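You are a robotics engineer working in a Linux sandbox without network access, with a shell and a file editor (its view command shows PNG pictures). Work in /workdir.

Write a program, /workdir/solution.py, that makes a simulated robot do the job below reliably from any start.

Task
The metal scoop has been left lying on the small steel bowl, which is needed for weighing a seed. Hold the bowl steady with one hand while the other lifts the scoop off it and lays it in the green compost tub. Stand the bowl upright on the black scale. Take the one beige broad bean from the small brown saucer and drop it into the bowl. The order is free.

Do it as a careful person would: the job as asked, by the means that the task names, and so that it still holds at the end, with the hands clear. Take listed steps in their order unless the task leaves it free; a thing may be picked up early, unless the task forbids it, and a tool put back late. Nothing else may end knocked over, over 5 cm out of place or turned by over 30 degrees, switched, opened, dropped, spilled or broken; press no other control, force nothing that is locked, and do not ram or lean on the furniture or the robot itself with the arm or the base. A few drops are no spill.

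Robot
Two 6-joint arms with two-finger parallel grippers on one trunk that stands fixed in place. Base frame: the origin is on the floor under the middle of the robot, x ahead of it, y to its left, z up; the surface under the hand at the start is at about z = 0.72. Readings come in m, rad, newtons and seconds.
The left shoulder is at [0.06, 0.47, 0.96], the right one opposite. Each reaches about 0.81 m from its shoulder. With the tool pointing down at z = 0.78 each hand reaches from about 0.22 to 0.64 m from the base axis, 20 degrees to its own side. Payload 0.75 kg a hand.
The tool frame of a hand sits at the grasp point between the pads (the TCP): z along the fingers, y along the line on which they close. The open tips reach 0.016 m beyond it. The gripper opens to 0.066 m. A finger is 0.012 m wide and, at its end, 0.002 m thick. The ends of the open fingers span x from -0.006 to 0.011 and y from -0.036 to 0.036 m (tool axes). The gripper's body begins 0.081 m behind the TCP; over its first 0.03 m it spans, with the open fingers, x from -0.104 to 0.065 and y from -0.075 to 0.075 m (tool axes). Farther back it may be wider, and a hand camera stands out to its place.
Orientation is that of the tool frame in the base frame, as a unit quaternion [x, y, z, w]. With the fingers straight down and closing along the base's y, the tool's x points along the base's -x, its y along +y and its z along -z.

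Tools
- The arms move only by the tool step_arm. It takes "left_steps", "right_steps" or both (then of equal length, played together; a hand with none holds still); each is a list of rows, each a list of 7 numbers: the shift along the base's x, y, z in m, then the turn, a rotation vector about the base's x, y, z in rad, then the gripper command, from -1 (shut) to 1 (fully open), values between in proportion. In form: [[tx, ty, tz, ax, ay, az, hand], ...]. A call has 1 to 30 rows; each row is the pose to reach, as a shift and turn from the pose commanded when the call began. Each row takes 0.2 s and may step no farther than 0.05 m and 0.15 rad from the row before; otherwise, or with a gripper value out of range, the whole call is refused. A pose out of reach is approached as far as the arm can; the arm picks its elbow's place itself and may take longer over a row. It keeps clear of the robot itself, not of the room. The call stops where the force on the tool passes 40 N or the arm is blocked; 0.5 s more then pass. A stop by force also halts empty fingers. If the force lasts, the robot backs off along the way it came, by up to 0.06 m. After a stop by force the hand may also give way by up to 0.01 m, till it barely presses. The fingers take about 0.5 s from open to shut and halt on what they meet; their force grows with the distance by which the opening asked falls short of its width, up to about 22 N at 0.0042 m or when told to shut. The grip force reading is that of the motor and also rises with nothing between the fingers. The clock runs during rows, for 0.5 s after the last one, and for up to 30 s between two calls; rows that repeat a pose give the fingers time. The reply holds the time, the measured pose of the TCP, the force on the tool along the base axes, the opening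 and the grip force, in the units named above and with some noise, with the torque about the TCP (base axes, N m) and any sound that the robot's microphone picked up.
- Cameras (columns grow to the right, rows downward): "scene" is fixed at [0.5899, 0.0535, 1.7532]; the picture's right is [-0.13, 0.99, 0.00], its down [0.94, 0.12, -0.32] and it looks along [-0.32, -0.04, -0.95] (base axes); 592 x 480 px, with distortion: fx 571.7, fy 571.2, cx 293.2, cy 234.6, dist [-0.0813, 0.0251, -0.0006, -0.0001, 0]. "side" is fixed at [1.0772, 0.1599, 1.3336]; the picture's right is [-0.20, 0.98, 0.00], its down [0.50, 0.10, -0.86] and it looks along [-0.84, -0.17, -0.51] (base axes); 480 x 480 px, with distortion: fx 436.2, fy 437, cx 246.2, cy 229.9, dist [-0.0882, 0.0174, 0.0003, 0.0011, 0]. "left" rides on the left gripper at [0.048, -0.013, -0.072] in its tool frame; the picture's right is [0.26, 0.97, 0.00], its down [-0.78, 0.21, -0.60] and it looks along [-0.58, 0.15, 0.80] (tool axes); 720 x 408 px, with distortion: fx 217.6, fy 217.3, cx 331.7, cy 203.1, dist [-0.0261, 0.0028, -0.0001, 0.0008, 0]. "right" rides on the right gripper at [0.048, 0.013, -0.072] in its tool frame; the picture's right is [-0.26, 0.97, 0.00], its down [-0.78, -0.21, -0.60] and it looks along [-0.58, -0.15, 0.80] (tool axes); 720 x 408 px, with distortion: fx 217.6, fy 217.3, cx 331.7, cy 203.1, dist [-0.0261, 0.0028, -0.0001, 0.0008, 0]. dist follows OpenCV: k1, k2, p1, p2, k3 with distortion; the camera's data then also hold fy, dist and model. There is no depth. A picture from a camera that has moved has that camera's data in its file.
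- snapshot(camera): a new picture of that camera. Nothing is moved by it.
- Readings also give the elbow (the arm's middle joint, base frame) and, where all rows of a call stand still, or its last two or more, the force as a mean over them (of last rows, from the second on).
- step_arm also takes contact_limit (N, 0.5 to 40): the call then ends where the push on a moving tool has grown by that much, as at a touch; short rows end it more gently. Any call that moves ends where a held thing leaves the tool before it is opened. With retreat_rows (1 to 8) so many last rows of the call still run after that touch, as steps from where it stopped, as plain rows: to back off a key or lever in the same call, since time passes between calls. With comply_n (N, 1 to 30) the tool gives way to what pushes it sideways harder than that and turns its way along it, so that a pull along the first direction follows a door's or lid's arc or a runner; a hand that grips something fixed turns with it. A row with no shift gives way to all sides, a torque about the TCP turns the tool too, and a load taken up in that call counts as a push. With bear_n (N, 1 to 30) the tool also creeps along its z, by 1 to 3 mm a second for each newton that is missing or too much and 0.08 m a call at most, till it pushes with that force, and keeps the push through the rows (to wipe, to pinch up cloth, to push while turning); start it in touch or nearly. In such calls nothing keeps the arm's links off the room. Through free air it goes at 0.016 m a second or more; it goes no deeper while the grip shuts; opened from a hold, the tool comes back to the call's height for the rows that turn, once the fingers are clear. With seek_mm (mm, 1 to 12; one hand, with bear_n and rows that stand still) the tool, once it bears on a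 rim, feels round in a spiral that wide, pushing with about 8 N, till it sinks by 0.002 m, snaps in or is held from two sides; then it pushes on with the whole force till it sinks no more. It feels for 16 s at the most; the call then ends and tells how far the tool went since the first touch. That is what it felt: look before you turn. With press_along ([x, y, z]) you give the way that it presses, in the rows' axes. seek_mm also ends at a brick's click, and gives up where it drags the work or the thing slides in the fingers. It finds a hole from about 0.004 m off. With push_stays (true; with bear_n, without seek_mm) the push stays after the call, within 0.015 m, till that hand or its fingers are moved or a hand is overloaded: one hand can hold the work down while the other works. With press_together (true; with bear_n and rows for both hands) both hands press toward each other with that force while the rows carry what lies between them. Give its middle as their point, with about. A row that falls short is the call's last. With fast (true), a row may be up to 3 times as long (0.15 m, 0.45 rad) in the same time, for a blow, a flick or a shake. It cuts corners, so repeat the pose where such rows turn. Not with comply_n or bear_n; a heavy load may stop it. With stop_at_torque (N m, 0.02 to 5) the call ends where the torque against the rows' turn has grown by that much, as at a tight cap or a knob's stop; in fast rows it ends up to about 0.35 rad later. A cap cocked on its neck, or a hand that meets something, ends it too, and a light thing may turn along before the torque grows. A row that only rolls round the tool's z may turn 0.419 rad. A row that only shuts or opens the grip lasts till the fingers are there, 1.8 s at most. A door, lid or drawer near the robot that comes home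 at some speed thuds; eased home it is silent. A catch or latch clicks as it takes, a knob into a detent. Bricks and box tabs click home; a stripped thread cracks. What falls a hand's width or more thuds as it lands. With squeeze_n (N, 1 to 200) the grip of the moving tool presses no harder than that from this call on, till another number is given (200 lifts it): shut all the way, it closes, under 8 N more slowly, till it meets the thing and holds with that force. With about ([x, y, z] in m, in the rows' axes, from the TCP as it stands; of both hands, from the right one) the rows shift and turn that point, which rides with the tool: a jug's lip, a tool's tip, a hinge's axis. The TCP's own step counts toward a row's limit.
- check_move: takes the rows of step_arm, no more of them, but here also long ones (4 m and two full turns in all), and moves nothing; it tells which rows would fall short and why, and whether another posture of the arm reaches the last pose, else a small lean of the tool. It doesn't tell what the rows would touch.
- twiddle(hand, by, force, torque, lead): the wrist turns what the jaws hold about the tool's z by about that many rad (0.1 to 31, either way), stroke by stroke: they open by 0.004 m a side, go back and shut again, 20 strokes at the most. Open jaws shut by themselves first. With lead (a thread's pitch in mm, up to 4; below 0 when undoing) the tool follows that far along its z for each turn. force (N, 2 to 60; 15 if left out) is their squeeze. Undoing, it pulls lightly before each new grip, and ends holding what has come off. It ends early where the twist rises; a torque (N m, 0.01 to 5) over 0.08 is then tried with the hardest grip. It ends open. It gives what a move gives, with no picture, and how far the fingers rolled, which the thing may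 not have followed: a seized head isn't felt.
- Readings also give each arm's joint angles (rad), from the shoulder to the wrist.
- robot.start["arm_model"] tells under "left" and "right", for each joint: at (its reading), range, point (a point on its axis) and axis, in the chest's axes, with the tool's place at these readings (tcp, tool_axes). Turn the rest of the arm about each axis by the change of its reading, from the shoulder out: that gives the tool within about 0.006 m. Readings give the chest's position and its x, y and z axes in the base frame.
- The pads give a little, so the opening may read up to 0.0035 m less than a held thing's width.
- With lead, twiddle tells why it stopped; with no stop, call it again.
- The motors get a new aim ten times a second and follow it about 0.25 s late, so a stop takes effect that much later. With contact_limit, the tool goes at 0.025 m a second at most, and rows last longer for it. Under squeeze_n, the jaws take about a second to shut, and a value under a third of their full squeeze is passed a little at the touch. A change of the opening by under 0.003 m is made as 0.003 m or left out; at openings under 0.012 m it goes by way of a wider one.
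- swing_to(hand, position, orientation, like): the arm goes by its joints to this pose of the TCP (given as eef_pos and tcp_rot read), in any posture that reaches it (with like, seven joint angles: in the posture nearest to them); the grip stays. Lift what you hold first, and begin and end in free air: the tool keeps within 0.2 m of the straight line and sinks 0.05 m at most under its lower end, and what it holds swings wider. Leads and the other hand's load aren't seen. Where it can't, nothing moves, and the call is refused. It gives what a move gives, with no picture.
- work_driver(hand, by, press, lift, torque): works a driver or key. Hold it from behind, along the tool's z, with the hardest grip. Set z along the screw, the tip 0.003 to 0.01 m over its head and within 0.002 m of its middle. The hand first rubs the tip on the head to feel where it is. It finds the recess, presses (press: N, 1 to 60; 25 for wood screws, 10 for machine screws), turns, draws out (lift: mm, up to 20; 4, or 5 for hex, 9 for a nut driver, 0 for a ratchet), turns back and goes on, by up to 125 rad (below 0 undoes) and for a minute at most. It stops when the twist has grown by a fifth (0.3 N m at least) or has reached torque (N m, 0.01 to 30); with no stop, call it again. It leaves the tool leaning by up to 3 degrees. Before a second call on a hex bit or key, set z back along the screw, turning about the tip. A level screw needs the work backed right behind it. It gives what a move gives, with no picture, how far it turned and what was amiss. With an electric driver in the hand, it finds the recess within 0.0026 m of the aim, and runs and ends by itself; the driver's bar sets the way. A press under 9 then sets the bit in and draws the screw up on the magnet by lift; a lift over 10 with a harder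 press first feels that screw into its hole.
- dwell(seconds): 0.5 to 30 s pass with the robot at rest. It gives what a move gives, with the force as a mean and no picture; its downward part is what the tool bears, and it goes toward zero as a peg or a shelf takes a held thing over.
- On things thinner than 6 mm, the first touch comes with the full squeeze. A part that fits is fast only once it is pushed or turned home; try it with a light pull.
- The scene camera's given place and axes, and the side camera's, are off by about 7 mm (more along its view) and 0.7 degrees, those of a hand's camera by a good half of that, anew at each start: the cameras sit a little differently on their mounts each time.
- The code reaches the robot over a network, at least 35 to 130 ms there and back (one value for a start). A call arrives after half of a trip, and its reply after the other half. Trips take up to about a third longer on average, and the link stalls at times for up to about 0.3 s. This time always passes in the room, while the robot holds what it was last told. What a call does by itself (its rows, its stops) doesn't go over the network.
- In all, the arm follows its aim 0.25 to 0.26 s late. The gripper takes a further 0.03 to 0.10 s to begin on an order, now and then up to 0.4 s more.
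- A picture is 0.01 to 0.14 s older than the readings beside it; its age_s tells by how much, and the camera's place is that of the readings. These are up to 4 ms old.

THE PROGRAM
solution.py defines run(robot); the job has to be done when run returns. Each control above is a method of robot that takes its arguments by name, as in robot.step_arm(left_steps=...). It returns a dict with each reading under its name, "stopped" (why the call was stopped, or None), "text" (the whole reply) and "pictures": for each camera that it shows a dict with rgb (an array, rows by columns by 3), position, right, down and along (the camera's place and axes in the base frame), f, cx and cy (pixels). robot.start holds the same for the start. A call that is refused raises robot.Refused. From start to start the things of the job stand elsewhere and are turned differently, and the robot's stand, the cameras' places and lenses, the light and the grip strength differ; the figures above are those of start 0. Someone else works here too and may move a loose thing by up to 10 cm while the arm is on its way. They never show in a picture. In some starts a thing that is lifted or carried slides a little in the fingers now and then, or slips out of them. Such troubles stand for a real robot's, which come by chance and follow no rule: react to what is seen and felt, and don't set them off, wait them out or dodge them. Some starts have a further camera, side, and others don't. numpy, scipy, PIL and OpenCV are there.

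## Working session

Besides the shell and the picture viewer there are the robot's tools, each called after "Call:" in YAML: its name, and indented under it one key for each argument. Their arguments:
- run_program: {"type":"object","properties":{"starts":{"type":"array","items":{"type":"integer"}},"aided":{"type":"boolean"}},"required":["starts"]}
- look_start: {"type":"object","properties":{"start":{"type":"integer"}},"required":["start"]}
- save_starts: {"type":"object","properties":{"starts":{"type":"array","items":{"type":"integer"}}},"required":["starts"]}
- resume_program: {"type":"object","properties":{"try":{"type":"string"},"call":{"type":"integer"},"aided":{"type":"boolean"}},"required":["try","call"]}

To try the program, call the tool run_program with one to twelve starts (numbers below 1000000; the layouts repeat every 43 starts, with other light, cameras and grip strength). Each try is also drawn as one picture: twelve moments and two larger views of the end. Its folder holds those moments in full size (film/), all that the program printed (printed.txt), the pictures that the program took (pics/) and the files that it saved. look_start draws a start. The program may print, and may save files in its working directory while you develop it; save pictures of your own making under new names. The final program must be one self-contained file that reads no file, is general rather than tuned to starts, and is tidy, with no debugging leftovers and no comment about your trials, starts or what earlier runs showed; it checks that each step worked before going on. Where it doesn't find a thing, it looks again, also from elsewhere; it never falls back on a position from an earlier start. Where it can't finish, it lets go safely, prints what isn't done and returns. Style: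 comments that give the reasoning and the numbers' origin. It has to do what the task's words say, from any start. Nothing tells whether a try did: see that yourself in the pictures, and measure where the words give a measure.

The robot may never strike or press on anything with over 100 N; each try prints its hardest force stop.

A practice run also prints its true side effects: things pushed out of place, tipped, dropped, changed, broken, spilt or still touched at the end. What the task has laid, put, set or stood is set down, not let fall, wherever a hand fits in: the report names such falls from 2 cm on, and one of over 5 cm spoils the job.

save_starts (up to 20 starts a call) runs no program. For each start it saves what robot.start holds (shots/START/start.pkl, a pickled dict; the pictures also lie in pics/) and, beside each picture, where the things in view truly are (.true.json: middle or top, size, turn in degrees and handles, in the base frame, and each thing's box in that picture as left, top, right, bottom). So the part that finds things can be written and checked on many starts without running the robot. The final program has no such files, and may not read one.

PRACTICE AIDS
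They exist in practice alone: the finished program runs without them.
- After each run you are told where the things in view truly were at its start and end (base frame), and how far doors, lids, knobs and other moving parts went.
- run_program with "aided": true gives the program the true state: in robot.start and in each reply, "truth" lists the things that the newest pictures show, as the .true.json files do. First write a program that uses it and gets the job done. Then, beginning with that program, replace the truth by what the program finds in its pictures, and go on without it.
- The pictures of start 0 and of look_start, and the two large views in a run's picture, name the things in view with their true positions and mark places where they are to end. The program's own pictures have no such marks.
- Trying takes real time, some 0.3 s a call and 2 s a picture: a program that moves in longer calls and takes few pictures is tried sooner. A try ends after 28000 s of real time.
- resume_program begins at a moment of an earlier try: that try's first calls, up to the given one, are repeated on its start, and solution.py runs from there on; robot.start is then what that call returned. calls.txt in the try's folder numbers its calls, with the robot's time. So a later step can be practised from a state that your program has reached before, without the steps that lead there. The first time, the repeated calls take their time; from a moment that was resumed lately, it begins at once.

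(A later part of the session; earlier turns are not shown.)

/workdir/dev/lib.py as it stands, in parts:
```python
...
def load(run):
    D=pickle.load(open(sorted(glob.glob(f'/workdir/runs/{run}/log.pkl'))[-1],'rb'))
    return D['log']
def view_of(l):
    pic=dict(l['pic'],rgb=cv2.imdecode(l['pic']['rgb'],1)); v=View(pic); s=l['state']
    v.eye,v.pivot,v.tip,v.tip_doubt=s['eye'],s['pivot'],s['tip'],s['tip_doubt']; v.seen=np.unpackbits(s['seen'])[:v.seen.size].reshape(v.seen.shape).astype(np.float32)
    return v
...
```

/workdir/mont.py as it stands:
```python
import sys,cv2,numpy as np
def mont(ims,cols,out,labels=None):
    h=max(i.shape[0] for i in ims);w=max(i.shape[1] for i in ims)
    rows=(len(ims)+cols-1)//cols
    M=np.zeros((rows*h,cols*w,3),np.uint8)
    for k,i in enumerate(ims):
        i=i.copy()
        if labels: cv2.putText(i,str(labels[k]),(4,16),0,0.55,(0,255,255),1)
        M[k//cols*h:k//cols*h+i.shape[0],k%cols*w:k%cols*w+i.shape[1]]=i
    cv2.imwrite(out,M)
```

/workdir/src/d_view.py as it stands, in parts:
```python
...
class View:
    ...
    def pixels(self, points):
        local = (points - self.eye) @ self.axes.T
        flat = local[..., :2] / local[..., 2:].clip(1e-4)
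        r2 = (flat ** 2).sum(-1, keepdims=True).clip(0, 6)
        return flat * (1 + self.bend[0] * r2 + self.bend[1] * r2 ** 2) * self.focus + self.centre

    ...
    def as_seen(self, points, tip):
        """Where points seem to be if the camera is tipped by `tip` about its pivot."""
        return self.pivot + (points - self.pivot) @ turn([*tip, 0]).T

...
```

Call:
run_program:
  starts: [20,4,7,8,9,10,12]
  aided: true

```text
start 20: the program ran to its end; ended at 242 s after 173 calls; force stops 0; side effects: none; picture: runs/017_start20/film.png
truly, at the start (base frame, m): weighing dish middle [0.355, -0.001, 0.743], turned -90.0 degrees; compost scoop middle [0.355, -0.01, 0.778], turned -89.0 degrees; compost tub middle [0.262, 0.31, 0.77], turned -8.0 degrees; seed scale pan top [0.343, -0.25, 0.738], turned -90.0 degrees; broad bean seed middle [0.23, -0.1, 0.727], turned -90.0 degrees; seed scale tare button middle [0.239, -0.305, 0.739], slid to -0.0 (shut 0.0, open 0.002); seed scale middle [0.325, -0.25, 0.729], turned -90.0 degrees; comfrey leaves middle [0.557, 0.41, 0.88], turned to 0.6 degrees (shut 0.0, open 75.0); comfrey leaves middle [0.566, 0.311, 0.871], turned to 0.2 degrees (shut 0.0, open 75.0); withered leaf middle [0.258, 0.823, 0.729], turned 50.0 degrees; comfrey leaves middle [0.591, 0.385, 0.872], turned to -0.3 degrees (shut 0.0, open 75.0); bean saucer middle [0.23, -0.1, 0.73], turned -90.0 degrees; comfrey plant middle [0.58, 0.401, 0.769], turned -87.0 degrees; tagetes leaves middle [0.615, -0.536, 0.88], turned to -0.0 degrees (shut 0.0, open 75.0); tagetes leaves middle [0.619, -0.44, 0.882], turned to 0.1 degrees (shut 0.0, open 75.0); comfrey leaves middle [0.571, 0.266, 0.861], turned to 0.0 degrees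 (shut 0.0, open 75.0)
truly, at the end (base frame, m): weighing dish middle [0.351, -0.247, 0.761], turned -138.0 degrees; compost scoop middle [0.277, 0.301, 0.763], turned -49.0 degrees; compost tub middle [0.267, 0.302, 0.767], turned -12.0 degrees; seed scale pan top [0.343, -0.25, 0.738], turned -90.0 degrees; broad bean seed middle [0.356, -0.242, 0.745], turned -124.0 degrees; seed scale tare button middle [0.239, -0.305, 0.739], slid to -0.0 (shut 0.0, open 0.002); wire card holder middle [0.587, -0.331, 0.983], turned -90.0 degrees; comfrey leaves middle [0.557, 0.41, 0.88], turned to 0.6 degrees (shut 0.0, open 75.0); seed scale middle [0.325, -0.25, 0.729], turned -90.0 degrees; comfrey leaves middle [0.566, 0.311, 0.871], turned to 0.2 degrees (shut 0.0, open 75.0); comfrey leaves middle [0.571, 0.266, 0.861], turned to 0.0 degrees (shut 0.0, open 75.0); comfrey leaves middle [0.591, 0.385, 0.872], turned to -0.3 degrees (shut 0.0, open 75.0); tagetes leaves middle [0.619, -0.44, 0.882], turned to 0.1 degrees (shut 0.0, open 75.0); comfrey plant middle [0.572, 0.284, 0.769], turned -93.0 degrees; tagetes leaves middle [0.615, -0.536, 0.88], turned to -0.0 degrees (shut 0.0, open 75.0); bean saucer middle [0.227, -0.098, 0.73], turned -89.0 degrees
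truly, parts that move: seed scale tare button slides from 0 (shut) to 2 (open) mm: -0 at the start, -0 to -0 on the way, -0 at the end; comfrey leaves turns from 0 (shut) to 75 (open) degrees: 0.6 at the start, -0.3 to 0.6 on the way, -0.3 at the end; comfrey leaves turns from 0 (shut) to 75 (open) degrees: 0.2 at the start, 0 to 0.2 on the way, 0 at the end; tagetes leaves turns from 0 (shut) to 75 (open) degrees: -0 at the start, -0 to -0 on the way, -0 at the end; tagetes leaves turns from 0 (shut) to 75 (open) degrees: 0.1 at the start, 0.1 to 0.1 on the way, 0.1 at the end; tansy leaves turns from 0 (shut) to 75 (open) degrees: 0.1 at the start, 0.1 to 0.1 on the way, 0.1 at the end; tansy leaves turns from 0 (shut) to 75 (open) degrees: 0.3 at the start, -0 to 0.3 on the way, 0.3 at the end; tansy leaves turns from 0 (shut) to 75 (open) degrees: 0 at the start, 0 to 0.1 on the way, 0 at the end
Done.

start 4: the program ran to its end; ended at 373 s after 248 calls; force stops 0; side effects: none; picture: runs/017_start4/film.png
truly, at the start (base frame, m): weighing dish middle [0.455, -0.05, 0.743], turned -90.0 degrees; compost scoop middle [0.455, -0.06, 0.778], turned -89.0 degrees; compost tub middle [0.358, 0.307, 0.765], turned -178.0 degrees; seed scale pan top [0.443, -0.3, 0.738], turned -90.0 degrees; broad bean seed middle [0.33, -0.15, 0.727], turned -90.0 degrees; bean saucer middle [0.33, -0.15, 0.73], turned -90.0 degrees; seed scale middle [0.425, -0.3, 0.729], turned -90.0 degrees; seed scale tare button middle [0.339, -0.355, 0.739], slid to -0.0 (shut 0.0, open 0.002); comfrey leaves middle [0.671, 0.216, 0.861], turned to 0.0 degrees (shut 0.0, open 75.0); comfrey leaves middle [0.666, 0.261, 0.871], turned to 0.2 degrees (shut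 0.0, open 75.0); wire card holder middle [0.687, -0.38, 0.983], turned -90.0 degrees; tansy leaves middle [0.69, -0.018, 0.844], turned to -0.0 degrees (shut 0.0, open 75.0); tansy leaves middle [0.674, -0.07, 0.842], turned to 0.3 degrees (shut 0.0, open 75.0); comfrey leaves middle [0.657, 0.36, 0.88], turned to 0.6 degrees (shut 0.0, open 75.0); comfrey plant middle [0.672, 0.234, 0.769], turned -93.0 degrees; comfrey leaves middle [0.691, 0.335, 0.872], turned to -0.3 degrees (shut 0.0, open 75.0)
truly, at the end (base frame, m): weighing dish middle [0.449, -0.3, 0.761], turned -137.0 degrees; compost scoop middle [0.359, 0.298, 0.762], turned -154.0 degrees; compost tub middle [0.358, 0.307, 0.765], turned -178.0 degrees; seed scale pan top [0.443, -0.3, 0.738], turned -90.0 degrees; broad bean seed middle [0.447, -0.304, 0.745], turned -74.0 degrees; seed scale tare button middle [0.339, -0.355, 0.739], slid to -0.0 (shut 0.0, open 0.002); seed scale middle [0.425, -0.3, 0.729], turned -90.0 degrees; bean saucer middle [0.328, -0.149, 0.73], turned -89.0 degrees; comfrey leaves middle [0.657, 0.36, 0.88], turned to 0.6 degrees (shut 0.0, open 75.0); wire card holder middle [0.687, -0.38, 0.983], turned -90.0 degrees; comfrey leaves middle [0.666, 0.261, 0.871], turned to 0.2 degrees (shut 0.0, open 75.0); comfrey leaves middle [0.691, 0.335, 0.872], turned to -0.3 degrees (shut 0.0, open 75.0); comfrey leaves middle [0.671, 0.216, 0.861], turned to 0.0 degrees (shut 0.0, open 75.0)
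truly, parts that move: seed scale tare button slides from 0 (shut) to 2 (open) mm: -0 at the start, -0 to -0 on the way, -0 at the end; comfrey leaves turns from 0 (shut) to 75 (open) degrees: 0 at the start, 0 to 0.2 on the way, 0 at the end; tansy leaves turns from 0 (shut) to 75 (open) degrees: -0 at the start, -0 to 0.3 on the way, -0 at the end; comfrey leaves turns from 0 (shut) to 75 (open) degrees: 0.6 at the start, -0.3 to 0.6 on the way, -0.3 at the end; tansy leaves turns from 0 (shut) to 75 (open) degrees: 0.1 at the start, 0 to 0.1 on the way, 0 at the end; tagetes leaves turns from 0 (shut) to 75 (open) degrees: 0.1 at the start, 0.1 to 0.1 on the way, 0.1 at the end; comfrey leaves turns from 0 (shut) to 75 (open) degrees: 0 at the start, 0 to 0.6 on the way, 0.6 at the end; tansy leaves turns from 0 (shut) to 75 (open) degrees: 0.3 at the start, 0.3 to 0.3 on the way, 0.3 at the end
FAULT ('scooplift', 'drop')
move_scoop: injected slip
Done.

start 7: the program ran to its end; ended at 332 s after 220 calls; force stops 0; side effects: none; picture: runs/017_start7/film.png
truly, at the start (base frame, m): weighing dish middle [0.405, 0.0, 0.743], turned -90.0 degrees; compost scoop middle [0.405, -0.009, 0.778], turned -89.0 degrees; compost tub middle [0.384, 0.264, 0.765], turned 87.0 degrees; seed scale pan top [0.393, -0.25, 0.738], turned -90.0 degrees; broad bean seed middle [0.28, -0.1, 0.727], turned -90.0 degrees; seed scale middle [0.375, -0.25, 0.729], turned -90.0 degrees; wire card holder middle [0.637, -0.33, 0.983], turned -90.0 degrees; seed scale tare button middle [0.289, -0.305, 0.739], slid to -0.0 (shut 0.0, open 0.002); tansy leaves middle [0.665, -0.141, 0.844], turned to 0.1 degrees (shut 0.0, open 75.0); bean saucer middle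 [0.28, -0.1, 0.73], turned -90.0 degrees; tansy leaves middle [0.625, -0.02, 0.842], turned to 0.3 degrees (shut 0.0, open 75.0); tansy leaves middle [0.666, -0.088, 0.831], turned to 0.0 degrees (shut 0.0, open 75.0); tansy plant middle [0.668, -0.119, 0.766], turned -86.0 degrees; tagetes leaves middle [0.669, -0.439, 0.882], turned to 0.1 degrees (shut 0.0, open 75.0); tansy leaves middle [0.64, 0.033, 0.844], turned to -0.0 degrees (shut 0.0, open 75.0); tansy leaves middle [0.751, -0.08, 0.873], turned to 0.4 degrees (shut 0.0, open 75.0)
truly, at the end (base frame, m): weighing dish middle [0.4, -0.249, 0.761], turned -138.0 degrees; compost scoop middle [0.357, 0.256, 0.762], turned -123.0 degrees; compost tub middle [0.375, 0.265, 0.765], turned 84.0 degrees; seed scale pan top [0.393, -0.25, 0.738], turned -90.0 degrees; broad bean seed middle [0.399, -0.252, 0.745], turned -96.0 degrees; seed scale tare button middle [0.289, -0.305, 0.739], slid to -0.0 (shut 0.0, open 0.002); seed scale middle [0.375, -0.25, 0.729], turned -90.0 degrees; comfrey leaves middle [0.607, 0.41, 0.88], turned to 0.6 degrees (shut 0.0, open 75.0); wire card holder middle [0.637, -0.33, 0.983], turned -90.0 degrees; comfrey leaves middle [0.616, 0.311, 0.871], turned to 0.2 degrees (shut 0.0, open 75.0); comfrey leaves middle [0.621, 0.266, 0.861], turned to 0.0 degrees (shut 0.0, open 75.0); comfrey leaves middle [0.641, 0.386, 0.872], turned to -0.3 degrees (shut 0.0, open 75.0); bean saucer middle [0.285, -0.099, 0.73], turned -90.0 degrees; tagetes leaves middle [0.669, -0.439, 0.882], turned to 0.1 degrees (shut 0.0, open 75.0); comfrey plant middle [0.622, 0.284, 0.769], turned -93.0 degrees; comfrey plant middle [0.63, 0.402, 0.769], turned -87.0 degrees
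truly, parts that move: seed scale tare button slides from 0 (shut) to 2 (open) mm: -0 at the start, -0 to -0 on the way, -0 at the end; tansy leaves turns from 0 (shut) to 75 (open) degrees: 0.1 at the start, 0 to 0.1 on the way, 0 at the end; tansy leaves turns from 0 (shut) to 75 (open) degrees: 0.3 at the start, -0 to 0.3 on the way, 0.3 at the end; tagetes leaves turns from 0 (shut) to 75 (open) degrees: 0.1 at the start, 0.1 to 0.1 on the way, 0.1 at the end; tansy leaves turns from 0 (shut) to 75 (open) degrees: 0.4 at the start, 0.4 to 0.4 on the way, 0.4 at the end; comfrey leaves turns from 0 (shut) to 75 (open) degrees: 0.6 at the start, -0.3 to 0.6 on the way, -0.3 at the end; comfrey leaves turns from 0 (shut) to 75 (open) degrees: 0.2 at the start, 0 to 0.2 on the way, 0 at the end; tansy leaves turns from 0 (shut) to 75 (open) degrees: 0.3 at the start, 0.3 to 0.3 on the way, 0.3 at the end
FAULT ('midway scoop', 'drop')
move_scoop: injected slip
Done.

start 8: the program ran to its end; ended at 385 s after 257 calls; force stops 0; side effects: none; picture: runs/017_start8/film.png
truly, at the start (base frame, m): weighing dish middle [0.405, -0.05, 0.743], turned -90.0 degrees; compost scoop middle [0.405, -0.059, 0.778], turned -89.0 degrees; compost tub middle [0.338, 0.245, 0.765], turned -27.0 degrees; seed scale pan top [0.393, -0.3, 0.738], turned -90.0 degrees; broad bean seed middle [0.28, -0.15, 0.727], turned -90.0 degrees; wire card holder middle [0.637, -0.38, 0.983], turned -90.0 degrees; seed scale middle [0.375, -0.3, 0.729], turned -90.0 degrees; tansy leaves middle [0.665, -0.191, 0.844], turned to 0.1 degrees (shut 0.0, open 75.0); comfrey leaves middle [0.621, 0.216, 0.861], turned to 0.0 degrees (shut 0.0, open 75.0); comfrey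 leaves middle [0.616, 0.261, 0.871], turned to 0.2 degrees (shut 0.0, open 75.0); tansy leaves middle [0.625, -0.07, 0.842], turned to 0.3 degrees (shut 0.0, open 75.0); tansy leaves middle [0.666, -0.138, 0.831], turned to 0.0 degrees (shut 0.0, open 75.0); seed scale tare button middle [0.289, -0.355, 0.739], slid to -0.0 (shut 0.0, open 0.002); bean saucer middle [0.28, -0.15, 0.73], turned -90.0 degrees; tansy leaves middle [0.64, -0.017, 0.844], turned to -0.0 degrees (shut 0.0, open 75.0); tansy plant middle [0.668, -0.169, 0.766], turned -86.0 degrees
truly, at the end (base frame, m): weighing dish middle [0.403, -0.298, 0.761], turned -141.0 degrees; compost scoop middle [0.348, 0.237, 0.761], turned -60.0 degrees; compost tub middle [0.338, 0.245, 0.765], turned -27.0 degrees; seed scale pan top [0.393, -0.3, 0.738], turned -90.0 degrees; broad bean seed middle [0.405, -0.298, 0.745], turned -93.0 degrees; seed scale tare button middle [0.289, -0.355, 0.739], slid to -0.0 (shut 0.0, open 0.002); seed scale middle [0.375, -0.3, 0.729], turned -90.0 degrees; comfrey leaves middle [0.607, 0.36, 0.88], turned to 0.6 degrees (shut 0.0, open 75.0); wire card holder middle [0.637, -0.38, 0.983], turned -90.0 degrees; bean saucer middle [0.293, -0.149, 0.73], turned -90.0 degrees; comfrey leaves middle [0.616, 0.261, 0.871], turned to 0.2 degrees (shut 0.0, open 75.0); comfrey leaves middle [0.641, 0.336, 0.872], turned to -0.3 degrees (shut 0.0, open 75.0); comfrey leaves middle [0.621, 0.216, 0.861], turned to 0.0 degrees (shut 0.0, open 75.0); tagetes leaves middle [0.669, -0.489, 0.882], turned to 0.1 degrees (shut 0.0, open 75.0); comfrey plant middle [0.63, 0.352, 0.769], turned -87.0 degrees
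truly, parts that move: tansy leaves turns from 0 (shut) to 75 (open) degrees: 0.1 at the start, 0 to 0.1 on the way, 0 at the end; comfrey leaves turns from 0 (shut) to 75 (open) degrees: 0 at the start, 0 to 0.2 on the way, 0 at the end; tansy leaves turns from 0 (shut) to 75 (open) degrees: 0.3 at the start, -0 to 0.3 on the way, 0.3 at the end; seed scale tare button slides from 0 (shut) to 2 (open) mm: -0 at the start, -0 to -0 on the way, -0 at the end; tansy leaves turns from 0 (shut) to 75 (open) degrees: 0.4 at the start, 0.4 to 0.4 on the way, 0.4 at the end; tagetes leaves turns from 0 (shut) to 75 (open) degrees: 0.1 at the start, 0.1 to 0.1 on the way, 0.1 at the end; comfrey leaves turns from 0 (shut) to 75 (open) degrees: 0.6 at the start, -0.3 to 0.6 on the way, -0.3 at the end; tansy leaves turns from 0 (shut) to 75 (open) degrees: 0.3 at the start, 0.3 to 0.3 on the way, 0.3 at the end
FAULT ('bowllift', 'drop')
move_bowl: injected slip
move_bowl: the bowl is not where it was
FAULT ('beanlift', 'drop')
move_bean: injected slip
Done.

start 9: the program ran to its end; ended at 381 s after 241 calls; force stops 0; side effects: bean was dropped, not set down; broad bean seed was let fall 9 cm into its place; picture: runs/017_start9/film.png
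truly, at the start (base frame, m): weighing dish middle [0.405, -0.05, 0.743], turned -90.0 degrees; compost scoop middle [0.405, -0.06, 0.778], turned -89.0 degrees; compost tub middle [0.358, 0.253, 0.765], turned -74.0 degrees; seed scale pan top [0.393, -0.3, 0.738], turned -90.0 degrees; broad bean seed middle [0.28, -0.15, 0.727], turned -90.0 degrees; seed scale middle [0.375, -0.3, 0.729], turned -90.0 degrees; bean saucer middle [0.28, -0.15, 0.73], turned -90.0 degrees; seed scale tare button middle [0.289, -0.355, 0.739], slid to -0.0 (shut 0.0, open 0.002); wire card holder middle [0.637, -0.38, 0.983], turned -90.0 degrees; comfrey leaves middle [0.621, 0.216, 0.861], turned to 0.0 degrees (shut 0.0, open 75.0); comfrey leaves middle [0.616, 0.261, 0.871], turned to 0.2 degrees (shut 0.0, open 75.0); tansy leaves middle [0.624, -0.07, 0.842], turned to 0.3 degrees (shut 0.0, open 75.0); tansy leaves middle [0.665, -0.191, 0.844], turned to 0.1 degrees (shut 0.0, open 75.0); tansy leaves middle [0.666, -0.139, 0.831], turned to 0.0 degrees (shut 0.0, open 75.0); tansy leaves middle [0.64, -0.018, 0.844], turned to -0.0 degrees (shut 0.0, open 75.0); comfrey leaves middle [0.607, 0.36, 0.88], turned to 0.6 degrees (shut 0.0, open 75.0)
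truly, at the end (base frame, m): weighing dish middle [0.398, -0.299, 0.761], turned -134.0 degrees; compost scoop middle [0.346, 0.252, 0.763], turned -106.0 degrees; compost tub middle [0.358, 0.253, 0.765], turned -74.0 degrees; seed scale pan top [0.393, -0.3, 0.738], turned -90.0 degrees; broad bean seed middle [0.366, -0.202, 0.723], turned 30.0 degrees; seed scale tare button middle [0.289, -0.355, 0.739], slid to -0.0 (shut 0.0, open 0.002); seed scale middle [0.375, -0.3, 0.729], turned -90.0 degrees; wire card holder middle [0.637, -0.38, 0.983], turned -90.0 degrees; comfrey leaves middle [0.607, 0.36, 0.88], turned to 0.6 degrees (shut 0.0, open 75.0); bean saucer middle [0.276, -0.149, 0.73], turned -90.0 degrees; comfrey leaves middle [0.616, 0.261, 0.871], turned to 0.2 degrees (shut 0.0, open 75.0); comfrey leaves middle [0.641, 0.335, 0.872], turned to -0.3 degrees (shut 0.0, open 75.0); comfrey leaves middle [0.621, 0.216, 0.861], turned to 0.0 degrees (shut 0.0, open 75.0); tagetes leaves middle [0.669, -0.489, 0.882], turned to 0.1 degrees (shut 0.0, open 75.0); comfrey plant middle [0.63, 0.352, 0.769], turned -87.0 degrees
truly, parts that move: seed scale tare button slides from 0 (shut) to 2 (open) mm: -0 at the start, -0 to -0 on the way, -0 at the end; comfrey leaves turns from 0 (shut) to 75 (open) degrees: 0 at the start, 0 to 0.2 on the way, 0 at the end; tansy leaves turns from 0 (shut) to 75 (open) degrees: 0.3 at the start, -0 to 0.3 on the way, 0.3 at the end; tansy leaves turns from 0 (shut) to 75 (open) degrees: 0.1 at the start, 0 to 0.1 on the way, 0 at the end; comfrey leaves turns from 0 (shut) to 75 (open) degrees: 0.6 at the start, -0.3 to 0.6 on the way, -0.3 at the end; tagetes leaves turns from 0 (shut) to 75 (open) degrees: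 0.1 at the start, 0.1 to 0.1 on the way, 0.1 at the end; tansy leaves turns from 0 (shut) to 75 (open) degrees: 0.3 at the start, 0.3 to 0.3 on the way, 0.3 at the end; comfrey leaves turns from 0 (shut) to 75 (open) degrees: 0 at the start, 0 to 0.6 on the way, 0.6 at the end
FAULT ('midway bean', 'drop')
move_bean: injected slip
move_bean: the bean is not to be seen
move_bean: the bean is not to be seen
move_bean: the bean is not to be seen
Not done: bean dropped into the bowl

start 10: the program ran to its end; ended at 437 s after 276 calls; force stops 0; side effects: broad bean seed was let fall 4 cm into its place; picture: runs/017_start10/film.png
truly, at the start (base frame, m): weighing dish middle [0.455, -0.05, 0.743], turned -90.0 degrees; compost scoop middle [0.455, -0.06, 0.778], turned -89.0 degrees; compost tub middle [0.336, 0.315, 0.765], turned -96.0 degrees; seed scale pan top [0.443, -0.3, 0.738], turned -90.0 degrees; broad bean seed middle [0.33, -0.15, 0.727], turned -90.0 degrees; seed scale middle [0.425, -0.3, 0.729], turned -90.0 degrees; bean saucer middle [0.33, -0.15, 0.73], turned -90.0 degrees; seed scale tare button middle [0.339, -0.355, 0.739], slid to -0.0 (shut 0.0, open 0.002); tansy leaves middle [0.715, -0.191, 0.844], turned to 0.1 degrees (shut 0.0, open 75.0); tansy leaves middle [0.674, -0.07, 0.842], turned to 0.3 degrees (shut 0.0, open 75.0); wire card holder middle [0.687, -0.38, 0.983], turned -90.0 degrees; tansy leaves middle [0.716, -0.139, 0.831], turned to 0.0 degrees (shut 0.0, open 75.0); tansy leaves middle [0.69, -0.018, 0.844], turned to -0.0 degrees (shut 0.0, open 75.0); tansy plant middle [0.718, -0.169, 0.766], turned -86.0 degrees; tansy plant middle [0.688, -0.043, 0.766], turned -93.0 degrees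; tagetes leaves middle [0.719, -0.489, 0.882], turned to 0.1 degrees (shut 0.0, open 75.0)
truly, at the end (base frame, m): weighing dish middle [0.448, -0.301, 0.761], turned -122.0 degrees; compost scoop middle [0.338, 0.313, 0.762], turned -130.0 degrees; compost tub middle [0.336, 0.315, 0.765], turned -96.0 degrees; seed scale pan top [0.443, -0.3, 0.738], turned -90.0 degrees; broad bean seed middle [0.411, -0.129, 0.723], turned -87.0 degrees; seed scale tare button middle [0.339, -0.355, 0.739], slid to -0.0 (shut 0.0, open 0.002); seed scale middle [0.425, -0.3, 0.729], turned -90.0 degrees; bean saucer middle [0.335, -0.148, 0.73], turned -89.0 degrees; comfrey leaves middle [0.657, 0.36, 0.88], turned to 0.6 degrees (shut 0.0, open 75.0); wire card holder middle [0.687, -0.38, 0.983], turned -90.0 degrees; comfrey leaves middle [0.666, 0.261, 0.871], turned to 0.2 degrees (shut 0.0, open 75.0); comfrey leaves middle [0.691, 0.335, 0.872], turned to -0.3 degrees (shut 0.0, open 75.0); comfrey leaves middle [0.671, 0.216, 0.861], turned to 0.0 degrees (shut 0.0, open 75.0)
truly, parts that move: seed scale tare button slides from 0 (shut) to 2 (open) mm: -0 at the start, -0 to -0 on the way, -0 at the end; tansy leaves turns from 0 (shut) to 75 (open) degrees: 0.1 at the start, 0 to 0.1 on the way, 0.1 at the end; tansy leaves turns from 0 (shut) to 75 (open) degrees: 0.3 at the start, -0 to 0.3 on the way, -0 at the end; tagetes leaves turns from 0 (shut) to 75 (open) degrees: 0.1 at the start, 0.1 to 0.1 on the way, 0.1 at the end; comfrey leaves turns from 0 (shut) to 75 (open) degrees: 0.6 at the start, 0 to 0.6 on the way, 0.6 at the end; comfrey leaves turns from 0 (shut) to 75 (open) degrees: 0.6 at the start, -0.3 to 0.6 on the way, -0.3 at the end;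 comfrey leaves turns from 0 (shut) to 75 (open) degrees: 0.2 at the start, 0 to 0.2 on the way, 0 at the end; tansy leaves turns from 0 (shut) to 75 (open) degrees: 0.3 at the start, 0.3 to 0.3 on the way, 0.3 at the end
FAULT ('midway bowl', 'drop')
move_bowl: injected slip
FAULT ('beanlift', 'drop', (0.08, 0.02, 0.02))
move_bean: injected slip
move_bean: the bean is not where it was
move_bean: the bean is not where it was
move_bean: the bean is not where it was
Not done: bean dropped into the bowl

start 12: the program ran to its end; ended at 373 s after 247 calls; force stops 0; side effects: bean was dropped, not set down; broad bean seed was let fall 10 cm into its place; picture: runs/017_start12/film.png
truly, at the start (base frame, m): weighing dish middle [0.355, 0.0, 0.743], turned -90.0 degrees; compost scoop middle [0.355, -0.009, 0.778], turned -89.0 degrees; compost tub middle [0.313, 0.313, 0.765], turned 85.0 degrees; seed scale pan top [0.343, -0.25, 0.738], turned -90.0 degrees; broad bean seed middle [0.23, -0.1, 0.727], turned -90.0 degrees; wire card holder middle [0.587, -0.33, 0.983], turned -90.0 degrees; seed scale middle [0.325, -0.25, 0.729], turned -90.0 degrees; tansy leaves middle [0.615, -0.141, 0.844], turned to 0.1 degrees (shut 0.0, open 75.0); tansy leaves middle [0.575, -0.02, 0.842], turned to 0.3 degrees (shut 0.0, open 75.0); seed scale tare button middle [0.239, -0.305, 0.739], slid to -0.0 (shut 0.0, open 0.002); tansy leaves middle [0.616, -0.088, 0.831], turned to 0.0 degrees (shut 0.0, open 75.0); bean saucer middle [0.23, -0.1, 0.73], turned -90.0 degrees; tansy plant middle [0.618, -0.119, 0.766], turned -86.0 degrees; tansy leaves middle [0.59, 0.033, 0.844], turned to -0.0 degrees (shut 0.0, open 75.0); tagetes leaves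 middle [0.619, -0.439, 0.882], turned to 0.1 degrees (shut 0.0, open 75.0); tansy leaves middle [0.701, -0.08, 0.873], turned to 0.4 degrees (shut 0.0, open 75.0)
truly, at the end (base frame, m): weighing dish middle [0.333, -0.249, 0.761], turned -140.0 degrees; compost scoop middle [0.3, 0.312, 0.761], turned -130.0 degrees; compost tub middle [0.313, 0.313, 0.765], turned 85.0 degrees; seed scale pan top [0.343, -0.25, 0.738], turned -90.0 degrees; broad bean seed middle [0.243, -0.155, 0.723], turned -83.0 degrees; wire card holder middle [0.587, -0.33, 0.983], turned -90.0 degrees; comfrey leaves middle [0.557, 0.41, 0.88], turned to 0.6 degrees (shut 0.0, open 75.0); seed scale tare button middle [0.239, -0.305, 0.739], slid to -0.0 (shut 0.0, open 0.002); comfrey leaves middle [0.566, 0.311, 0.871], turned to 0.2 degrees (shut 0.0, open 75.0); seed scale middle [0.325, -0.25, 0.729], turned -90.0 degrees; comfrey leaves middle [0.571, 0.266, 0.861], turned to 0.0 degrees (shut 0.0, open 75.0); comfrey leaves middle [0.591, 0.386, 0.872], turned to -0.3 degrees (shut 0.0, open 75.0); tagetes leaves middle [0.619, -0.439, 0.882], turned to 0.1 degrees (shut 0.0, open 75.0); comfrey plant middle [0.572, 0.284, 0.769], turned -93.0 degrees; comfrey plant middle [0.58, 0.402, 0.769], turned -87.0 degrees; tagetes leaves middle [0.615, -0.536, 0.88], turned to -0.0 degrees (shut 0.0, open 75.0)
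truly, parts that move: tansy leaves turns from 0 (shut) to 75 (open) degrees: 0.1 at the start, 0 to 0.1 on the way, 0 at the end; tansy leaves turns from 0 (shut) to 75 (open) degrees: 0.3 at the start, -0 to 0.3 on the way, -0 at the end; seed scale tare button slides from 0 (shut) to 2 (open) mm: -0 at the start, -0 to -0 on the way, -0 at the end; tagetes leaves turns from 0 (shut) to 75 (open) degrees: 0.1 at the start, 0.1 to 0.1 on the way, 0.1 at the end; tansy leaves turns from 0 (shut) to 75 (open) degrees: 0.4 at the start, 0.4 to 0.4 on the way, 0.4 at the end; comfrey leaves turns from 0 (shut) to 75 (open) degrees: 0.6 at the start, -0.3 to 0.6 on the way, -0.3 at the end; comfrey leaves turns from 0 (shut) to 75 (open) degrees: 0.2 at the start, 0 to 0.2 on the way, 0 at the end; tagetes leaves turns from 0 (shut) to 75 (open) degrees: 0.1 at the start, 0.1 to 0.1 on the way, 0.1 at the end
FAULT ('nearTub', 'tub', (0.03, -0.07, 20))
FAULT ('bowllift', 'scale', (0.05, -0.07, 15))
FAULT ('to bean', 'saucer', (0.06, 0.05, 0))
move_bean: the saucer is not where it was
move_bean: the right arm was stopped: stopped in row 10 (right hand): the held thing left the tool; the commanded pose is now the measured one
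move_bean: the bean is not to be seen
move_bean: the bean is not to be seen
Not done: bean dropped into the bowl
```

```bash
cd /workdir; awk '/to bean/{c++} c>=2' runs/017_start12/out.txt | cut -c1-230 | head -64
```

```text
 [45] to bean right shift [-4.4  2.3  2.9] cq 0.68
     gap 65.9 | dish [ 333. -249.  761.] y-140 t0 | scoop [300. 312. 761.] y-130 t7 | bean [ 230. -100.  727.] y-90 t0
  r t=186 to [273.9 -66.3 846.7] err [ 0.4 -1.  -3.6] deg [-0.2 -1.  -0.7] way [-1  1 -1  1  1  1] q [1.01, 0.7, 1.29, 0.17, 1.46, 0.17] Fz 1.2 gap 27.8
 [46] look right shift [-4.4  2.2  2.9] cq 0.68
     SAUCER [225.2 -95.9 713.4] yaw 0 tip [ 1.3 -1.9] q 0.75 s 0.95 off [-4.8  4.1 -6.6] trueyaw -90.0
TROUBLE the saucer is not where it was
 [47] look scene
     dish [ 333. -249.  761.] y-140 t0 | scoop [300. 312. 761.] y-130 t7 | scale [ 325. -250.  729.] y-90 t0 | tub [313. 313. 765.] y85 t0 | saucer [ 230. -100.  730.] y-90 t0 | bean [ 230. -100.  727.] y-90 t0
  r t=194 to [286.  -61.  880.9] err [-0.   2.1  2.7] deg [ 0.2 -0.5  0.1] way [-1 -1 -1 -1  1  1] q [1.0, 0.69, 1.16, 0.16, 1.59, 0.19] Fz -8.3 gap 27.8
  r t=195 to [286.  -58.9 890. ] err [0.6 0.  0. ] deg [-0.1 -0.   0. ] way [-1 -1 -1 -1  1  1] q [1.0, 0.68, 1.15, 0.15, 1.61, 0.19] Fz -8.3 gap 27.8
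  r t=199 to [ 335.8 -247.1  856.8] err [-1.7 -0.5  1.6] deg [-0.1  1.4  0.2] way [-1 -1  1  1 -1 -1] q [0.68, 0.18, 2.06, 0.01, 0.88, -0.91] Fz -3.5 gap 27.8
 [48] look right shift [-4.5  2.2  3. ] cq 0.68
     BOWL_ON_SCALE [ 331.8 -244.7  738. ] yaw -0 tip [ 0.6 -2.5] q 0.64 s 0.85 off [-1.2  4.3  0. ] trueyaw -140.0
     BEAN [ 305.7 -202.   740. ] yaw -19 tip [ 0.6 -2.5] q 0.00 s 0.00 off [  75.7 -102.    16. ] trueyaw -90.0
  r t=202 to [ 333.7 -248.4  898.4] err [2.3 0.4 0.8] deg [0.2 0.2 0.2] way [-1 -1 -1 -1  1 -1] q [0.67, 0.11, 2.0, 0.02, 1.02, -0.92] Fz -10.1 gap 27.8
  r t=204 to [ 336.  -248.   899.2] err [0.6 0.4 0.6] deg [ 0.1 -0.1 -0.2] way [-1 -1 -1 -1  1 -1] q [0.67, 0.11, 1.99, 0.02, 1.02, -0.91] Fz -9.5 gap 27.8
  r t=209 to [ 175.2  -95.9 1020. ] err [ 2.4  2.1 -3.8] deg [-0.  -2.1 -0.6] way [ 1  1 -1  1  1  1] q [1.28, 0.12, 1.57, -0.03, 1.44, 1.3] Fz -6.8 gap 65.9
 [49] look right shift [-4.5  2.2  3. ] cq 0.70
     SAUCER [218.1 -86.2 717.2] yaw 0 tip [ 0.5 -2. ] q 0.77 s 0.58 off [-11.9  13.8  -2.8] trueyaw -90.0
  r t=216 to [218.1 -86.2 837.2] err [-1.3 -3.4  0.7] deg [-0.   1.2  0.1] way [-1  1  1 -1 -1 -1] q [1.18, 0.38, 1.82, -0.01, 0.92, -0.38] Fz 4.4 gap 65.9
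 [50] look right shift [-4.4  2.3  3. ] cq 0.70
     SAUCER [224.5 -90.1 716. ] yaw -0 tip [ 0.7 -1.7] q 0.77 s 0.91 off [-5.5  9.9 -4. ] trueyaw -90.0
     BEAN [226.2 -89.1 720.3] yaw -90 tip [ 0.7 -1.7] q 0.62 s 1.00 off [-3.8 10.9 -3.7] trueyaw -90.0
   miss [-45  20   6]
 [51] to bean right shift [-4.4  2.3  3. ] cq 0.70
     gap 65.9 | dish [ 333. -249.  761.] y-140 t0 | scoop [300. 312. 761.] y-130 t7 | bean [ 230. -100.  727.] y-90 t0
  r t=221 to [267.3 -64.7 847.6] err [-0.7  0.6 -2.7] deg [ 0.  -1.  -0.8] way [-1  1 -1  1  1  1] q [1.03, 0.68, 1.31, 0.15, 1.43, 0.2] Fz 1.1 gap 27.8
 [52] look right shift [-4.5  2.3  3.1] cq 0.73
     SAUCER [223.2 -94.6 714. ] yaw 0 tip [ 0.9 -2.9] q 0.76 s 0.96 off [-6.8  5.4 -6. ] trueyaw -90.0
     BEAN [224.3 -94.6 718.4] yaw 91 tip [ 0.9 -2.8] q 0.66 s 1.00 off [-5.7  5.4 -5.6] trueyaw -90.0
  r t=225 to [244.7 -81.6 779.8] err [ 2.2 -0.   1.7] deg [ 0.2  0.  -0.5] way [ 1  1  1  1 -1 -1] q [1.05, 0.71, 1.49, 0.17, 1.22, 0.18] Fz 5.3 gap 27.8
 [53] look right shift [-4.5  2.3  3.1] cq 0.72
     SAUCER [223.6 -94.8 713.4] yaw -0 tip [ 1.8 -3.3] q 0.75 s 0.76 off [-6.4  5.2 -6.6] trueyaw -90.0
     BEAN [225.6 -94.  717.6] yaw 98 tip [ 1.8 -3.2] q 0.55 s 1.00 off [-4.4  6.  -6.4] trueyaw -90.0
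  r t=228 to [237.9 -86.  750.5] err [-0.5  0.2  0.1] deg [0.1 0.2 0.5] way [ 1  1  1  1 -1 -1] q [1.06, 0.75, 1.55, 0.18, 1.11, 0.15] Fz 5.3 gap 27.8
 [54] look right shift [-4.6  2.3  3.3] cq 0.69
     SAUCER [223.8 -94.1 713.8] yaw -0 tip [ 1.9 -3.6] q 0.77 s 0.70 off [-6.2  5.9 -6.2] trueyaw -90.0
     BEAN [225.8 -94.  718.1] yaw 85 tip [ 1.9 -3.6] q 0.54 s 1.00 off [-4.2  6.  -5.9] trueyaw -90.0
   miss [ 0.1  0.6 19.5]
  r t=232 to [233.  -88.9 737.9] err [0.  0.1 0.3] deg [ 0.  -0.1 -0.2] way [ 1  1  1  1 -1  1] q [1.07, 0.76, 1.58, 0.18, 1.06, 0.17] Fz 4.2 gap 27.8
    feel 2:1.8/9N 4:3.5/12N
 [55] bean0 right shift [-4.6  2.3  3.3] cq 0.69
     gap 27.8 | dish [ 333. -249.  761.] y-140 t0 | scoop [300. 312. 761.] y-130 t7 | bean [231. -99. 727.] y-90 t0
 [56] at bean right shift [-4.6  2.3  3.3] cq 0.69
     gap 27.8 | dish [ 333. -249.  761.] y-140 t0 | scoop [300. 312. 761.] y-130 t7 | bean [231. -99. 727.] y-90 t0
 [57] held bean right shift [-4.6  2.3  3.3] cq 0.69
     gap 17.3 | dish [ 333. -249.  761.] y-140 t0 | scoop [300. 312. 761.] y-130 t7 | bean [ 232. -100.  727.] y-104 t1 | thought [228.2 -92.3 723.1] y-133 pitch 19
  r t=240 to [234.4 -87.7 767.5] err [-0.2 -1.4  0.3] deg [-0.2 -0.1  0.1] way [-1 -1  1 -1  1  1] q [1.07, 0.69, 1.58, 0.16, 1.12, 0.18] Fz -9.6 gap 16.6
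 [58] beanlift right shift [-4.6  2.3  3.3] cq 0.69
     gap 16.6 | dish [ 333. -249.  761.] y-140 t0 | scoop [300. 312. 761.] y-130 t7 | bean [ 231. -102.  758.] y-108 t2 | thought [228.1 -93.8 753.4] y-133 pitch 20
  r t=242 to [234.2 -89.1 838.4] err [2.2 1.4 1.4] deg [-0.1 -0.4 -0.1] way [-1 -1 -1 -1  1  1] q [1.07, 0.56, 1.54, 0.15, 1.29, 0.21] Fz -8.0 gap 16.6
  r t=244 to [ 288.8 -162.9  839.8] err [0.6 1.  0.9] deg [0.3 0.  0.3] way [-1 -1  1 -1 -1 -1] q [0.88, 0.46, 1.71, 0.1, 1.24, 0.03] Fz -6.9 gap 16.6
 [59] midway bean right shift [-4.6  2.3  3.3] cq 0.69
     gap 16.6 | dish [ 333. -249.  761.] y-140 t0 | scoop [300. 312. 761.] y-130 t7 | bean [ 285. -173.  830.] y-108 t2 | thought [ 283.4 -166.5  826.2] y-133 pitch 19
   TEXT stopped in row 10 (right hand): the held thing left the tool; the commanded pose is now the measured one ['stopped in row 10 (right hand): the held thing left the tool; the commanded pose is now the measured one']
TROUBLE the right arm was stopped: stopped in row 10 (right hand): the held thing left the tool; the commanded pose is now the measured one
 [60] look scene
     dish [ 333. -249.  761.] y-140 t0 | scoop [300. 312. 761.] y-130 t7 | scale [ 325. -250.  729.] y-90 t0 | tub [313. 313. 765.] y85 t0 | saucer [229. -96. 730.] y-89 t0 | bean [ 243. -155.  723.] y-83 t0
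  r t=255 to [ 320.3 -217.2  881.1] err [ 0.7  3.3 -1.1] deg [-0.1 -0.1  0.2] way [ 1 -1 -1  1  1 -1] q [0.78, 0.21, 1.93, -0.02, 1.05, -0.57] Fz -10.3 gap 18.9
  r t=256 to [ 321.  -213.9  890. ] err [-0.5 -0.5 -0.1] deg [ 0.1  0.1 -0. ] way [ 1 -1 -1  1  1 -1] q [0.78, 0.19, 1.92, -0.02, 1.08, -0.58] Fz -10.2 gap 18.9
  r t=258 to [ 331.8 -244.7  858. ] err [-0.4  0.4  1.1] deg [ 0.1  0.2 -0.2] way [-1 -1  1  1 -1 -1] q [0.7, 0.16, 2.09, -0.02, 0.82, -0.85] Fz -3.0 gap 18.9
 [61] look right shift [-4.7  2.2  3.5] cq 0.69
     BOWL_ON_SCALE [ 330.5 -244.   737.9] yaw -0 tip [ 0.7 -3.1] q 0.65 s 0.83 off [-2.5  5.  -0.1] trueyaw -140.0
     BEAN [ 318.  -198.   739.9] yaw 97 tip [ 0.7 -3.1] q 0.27 s 0.06 off [ 75.  -43.   19.9] trueyaw -83.0
```

```bash
cd /workdir && awk '/FAULT \(.beanlift/{c++} c>=1' runs/017_start10/out.txt | grep -v "^  [lr] t=" | cut -c1-200 | head -48
```

```text
FAULT ('beanlift', 'drop', (0.08, 0.02, 0.02))
TROUBLE injected slip
 [65] look scene
     dish [ 448. -301.  761.] y-122 t0 | scoop [338. 313. 762.] y-130 t10 | scale [ 425. -300.  729.] y-90 t0 | tub [336. 315. 765.] y-96 t0 | saucer [ 335. -148.  730.] y-89 t0 | bean [ 411. -129.  7
 [66] look right shift [ 3.8 -1.3  0.1] cq 0.75
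     BOWL_ON_SCALE [ 449.5 -303.   739.6] yaw 0 tip [-2.1  0.7] q 0.73 s 0.86 off [ 1.5 -2.   1.6] trueyaw -122.0
     BEAN [ 428.8 -251.1  741.6] yaw 156 tip [-2.1  0.7] q 0.00 s 0.00 off [  17.8 -122.1   21.6] trueyaw -87.0
 [67] look right shift [ 3.8 -1.3  0.2] cq 0.75
     SAUCER [ 350.2 -152.7  719.2] yaw -0 tip [-2.6  0.8] q 0.78 s 1.00 off [15.2 -4.7 -0.8] trueyaw -89.0
 [68] look right shift [ 3.8 -1.3  0.2] cq 0.77
     SAUCER [ 338.8 -150.9  717.6] yaw 0 tip [-2.2  0.7] q 0.78 s 1.00 off [ 3.8 -2.9 -2.4] trueyaw -89.0
     BEAN [ 359.7 -147.1  721.6] yaw -92 tip [-2.2  0.7] q 0.14 s 1.00 off [-51.3 -18.1   1.6] trueyaw -87.0
 [69] look right shift [ 3.8 -1.3  0.2] cq 0.78
     STRAY_BEAN [ 417.9 -137.7  720.2] yaw 111 tip [-2.2  0.7] q 0.35 s 1.00 off [ 6.9 -8.7  0.2] trueyaw -87.0
 [70] look right shift [ 3.8 -1.3  0.2] cq 0.78
     STRAY_BEAN [ 414.9 -131.1  719.9] yaw 96 tip [-2.2  0.7] q 0.41 s 1.00 off [ 3.9 -2.1 -0.1] trueyaw -87.0
   miss [0 0 0]
 [71] to bean right shift [ 3.8 -1.3  0.2] cq 0.78
     gap 66.0 | dish [ 448. -301.  761.] y-122 t0 | scoop [338. 313. 762.] y-130 t10 | bean [ 411. -129.  723.] y-87 t0
 [72] look right shift [ 3.9 -1.3  0.2] cq 0.77
     STRAY_BEAN [ 418.6 -132.8  720. ] yaw 112 tip [-2.2  0.7] q 0.36 s 1.00 off [ 7.6 -3.8 -0. ] trueyaw -87.0
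TROUBLE the bean is not where it was
 [73] look scene
     dish [ 448. -301.  761.] y-122 t0 | scoop [338. 313. 762.] y-130 t10 | scale [ 425. -300.  729.] y-90 t0 | tub [336. 315. 765.] y-96 t0 | saucer [ 335. -148.  730.] y-89 t0 | bean [ 411. -129.  7
 [74] look right shift [ 3.8 -1.3  0.3] cq 0.76
     BOWL_ON_SCALE [ 450.3 -303.   739.4] yaw 0 tip [-2.2  0.8] q 0.73 s 0.89 off [ 2.3 -2.   1.4] trueyaw -122.0
     BEAN [ 465.  -276.3  741.4] yaw -24 tip [-2.2  0.8] q 0.21 s 1.00 off [  54.  -147.3   21.4] trueyaw -87.0
 [75] look right shift [ 3.9 -1.3  0.3] cq 0.75
     SAUCER [ 350.7 -152.4  718.7] yaw -0 tip [-2.7  1. ] q 0.78 s 1.00 off [15.7 -4.4 -1.3] trueyaw -89.0
 [76] look right shift [ 3.9 -1.3  0.3] cq 0.78
     SAUCER [ 338.6 -151.3  717. ] yaw -0 tip [-2.1  0.6] q 0.78 s 1.00 off [ 3.6 -3.3 -3. ] trueyaw -89.0
     BEAN [ 360.2 -145.   721. ] yaw -83 tip [-2.1  0.6] q 0.14 s 1.00 off [-50.8 -16.    1. ] trueyaw -87.0
 [77] look right shift [ 3.8 -1.3  0.4] cq 0.79
     STRAY_BEAN [ 416.7 -137.5  720.4] yaw 94 tip [-2.1  0.6] q 0.34 s 1.00 off [ 5.7 -8.5  0.4] trueyaw -87.0
 [78] look right shift [ 3.9 -1.3  0.3] cq 0.79
     STRAY_BEAN [ 414.8 -131.5  719.9] yaw 99 tip [-2.1  0.6] q 0.40 s 1.00 off [ 3.8 -2.5 -0.1] trueyaw -87.0
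   miss [0 0 0]
 [79] to bean right shift [ 3.9 -1.3  0.3] cq 0.79
     gap 66.0 | dish [ 448. -301.  761.] y-122 t0 | scoop [338. 313. 762.] y-130 t10 | bean [ 411. -129.  723.] y-87 t0
 [80] look right shift [ 3.8 -1.3  0.4] cq 0.80
     STRAY_BEAN [ 417.5 -133.6  720. ] yaw 106 tip [-2.1  0.6] q 0.35 s 1.00 off [ 6.5 -4.6  0. ] trueyaw -87.0
TROUBLE the bean is not where it was
 [81] look scene
     dish [ 448. -301.  761.] y-122 t0 | scoop [338. 313. 762.] y-130 t10 | scale [ 425. -300.  729.] y-90 t0 | tub [336. 315. 765.] y-96 t0 | saucer [ 335. -148.  730.] y-89 t0 | bean [ 411. -129.  7
 [82] look right shift [ 3.7 -1.3  0.4] cq 0.78
     BOWL_ON_SCALE [ 450.2 -303.   739.2] yaw -0 tip [-2.1  0.8] q 0.73 s 0.90 off [ 2.2 -2.   1.2] trueyaw -122.0
     BEAN [ 454.6 -272.7  741.2] yaw -16 tip [-2.1  0.8] q 0.22 s 1.00 off [  43.6 -143.7   21.2] trueyaw -87.0
 [83] look right shift [ 3.7 -1.3  0.4] cq 0.76
```

```bash
cd /workdir && cat > dev/sb.py <<'EOF'
exec(open('/workdir/dev/lib.py').read())
ims=[];lab=[]
for run,n in (('017_start10',3),('017_start9',4),('017_start12',3)):
    L=load(run); I=[i for i,l in enumerate(L) if l['fits'] and l['fits'][0]['shape']=='STRAY_BEAN'][:n]
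    for i in I:
        l=L[i]; v=view_of(l); t=np.array(l['truth']['broad bean seed']['centre']); c=v.pixels(v.as_seen(t,v.tip)); 
        print(run,i,t,[(np.round((f['p']-t)[:2]*1000).tolist(),round(f['quality'],2)) for f in l['fits']],np.round(c))
        def crop(im): return cv2.resize(cv2.getRectSubPix(np.ascontiguousarray(im.astype(np.uint8)),(96,96),(float(c[0]),float(c[1]))),None,fx=3,fy=3,interpolation=cv2.INTER_CUBIC)
        ims.append(np.vstack([crop(v.rgb[...,::-1]),crop(np.dstack([v.colours['yellow']*255]*3))])); lab.append(f'{run[-7:]} {i}')
mont(ims,5,'v/a.png',lab)
EOF
python dev/sb.py; for r in runs/01[567]_*; do echo $r $(grep -A1 "held bean" $r/out.txt | grep -o "gap [0-9.]*\|bean \[.*\] y-*[0-9]* t[0-9]* |" | tr '\n' ' ' | sed 's/bean \[[^]]*\]//g') $(grep -A1 "inbowl" $r/out.txt | grep -o "gap [0-9.]*") $(grep -B1 "to bean" $r/out.txt | grep miss | tail -1); done
```

```text
017_start10 69 [ 0.4 -0.1  0.7] [([7.0, -9.0], np.float32(0.35))] [330.  91.]
017_start10 70 [ 0.4 -0.1  0.7] [([4.0, -2.0], np.float32(0.41))] [340. 130.]
017_start10 72 [ 0.4 -0.1  0.7] [([8.0, -4.0], np.float32(0.36))] [341. 106.]
017_start9 58 [ 0.4 -0.2  0.7] [([128.0, 60.0], np.float32(0.0)), ([126.0, 61.0], np.float32(0.0)), ([124.0, 63.0], np.float32(0.0))] [350.  95.]
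017_start9 59 [ 0.4 -0.2  0.7] [([41.0, 125.0], np.float32(0.34))] [323. 149.]
017_start9 60 [ 0.4 -0.2  0.7] [([45.0, 157.0], np.float32(0.24)), ([40.0, 128.0], np.float32(0.35))] [ 327. -128.]
017_start9 61 [ 0.4 -0.2  0.7] [([35.0, 134.0], np.float32(0.23)), ([40.0, 127.0], np.float32(0.34))] [ 339. -134.]
017_start12 64 [ 0.2 -0.2  0.7] [([165.0, 29.0], np.float32(0.0)), ([169.0, 25.0], np.float32(0.0)), ([166.0, 27.0], np.float32(0.0))] [373.  25.]
017_start12 65 [ 0.2 -0.2  0.7] [([69.0, 156.0], np.float32(0.0)), ([67.0, 159.0], np.float32(0.0)), ([70.0, 157.0], np.float32(0.0))] [302. 122.]
017_start12 66 [ 0.2 -0.2  0.7] [([176.0, 5.0], np.float32(0.28))] [388.   6.]
runs/015_start11 gap 14.2 y-86 t0 | gap 14.2 miss [0 0 0]
runs/015_start13 gap 14.3 y-90 t0 | gap 14.5 miss [0 0 0]
runs/015_start15 gap 14.5 y-90 t0 | gap 14.5 miss [0 0 0]
runs/015_start16 gap 14.4 y-93 t0 | gap 14.4 miss [0 0 0]
runs/015_start17 gap 14.3 y-85 t0 | gap 14.3 miss [0 0 0]
runs/015_start4 gap 14.7 y-91 t0 | gap 14.7 miss [0 0 0]
runs/015_start6 gap 14.4 y-87 t0 | gap 14.4 miss [0 0 0]
runs/015_start8 gap 14.4 y-86 t0 | gap 14.4 miss [0 0 0]
runs/016_start18 gap 14.8 y-94 t0 | gap 14.4 miss [0 0 0]
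runs/016_start19 gap 14.4 y-88 t0 | gap 14.3 miss [0 0 0]
runs/016_start20
runs/016_start21
runs/016_start22 gap 14.4 y-85 t0 | gap 14.4 miss [0 0 0]
runs/016_start23 gap 14.3 y-86 t0 | gap 14.3 miss [0 0 0]
runs/016_start24 gap 14.6 y-91 t0 | gap 14.6 miss [0 0 0]
runs/016_start26 gap 14.4 y-97 t0 | gap 14.4 miss [0 0 0]
runs/016_start27 gap 13.8 y-114 t5 | gap 13.4 miss [-30 15 6]
runs/016_start28 gap 14.6 y-90 t0 | gap 14.4 miss [0 0 0]
runs/016_start29
runs/016_start30 gap 14.8 y-91 t0 | gap 14.2 miss [0 0 0]
runs/017_start10 gap 14.5 y-87 t0 | miss [0 0 0]
runs/017_start12 gap 17.3 y-104 t1 | miss [-45 20 6]
runs/017_start20 gap 15.2 y-138 t0 | gap 15.2 miss [-30 15 6]
runs/017_start4 gap 14.7 y-92 t0 | gap 14.4 miss [0 0 0]
runs/017_start7 gap 14.5 y-88 t0 | gap 14.3 miss [0 0 0]
runs/017_start8 gap 14.7 y-92 t0 | gap 14.4 y-88 t0 | gap 14.4 miss [0 0 0]
runs/017_start9 gap 14.4 y-86 t0 | miss [0 0 0]grep: runs/016_start21/out.txt: No such file or directory
grep: runs/016_start21/out.txt: No such file or directory
grep: runs/016_start21/out.txt: No such file or directory
grep: runs/016_start29/out.txt: No such file or directory
grep: runs/016_start29/out.txt: No such file or directory
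grep: runs/016_start29/out.txt: No such file or directory
```

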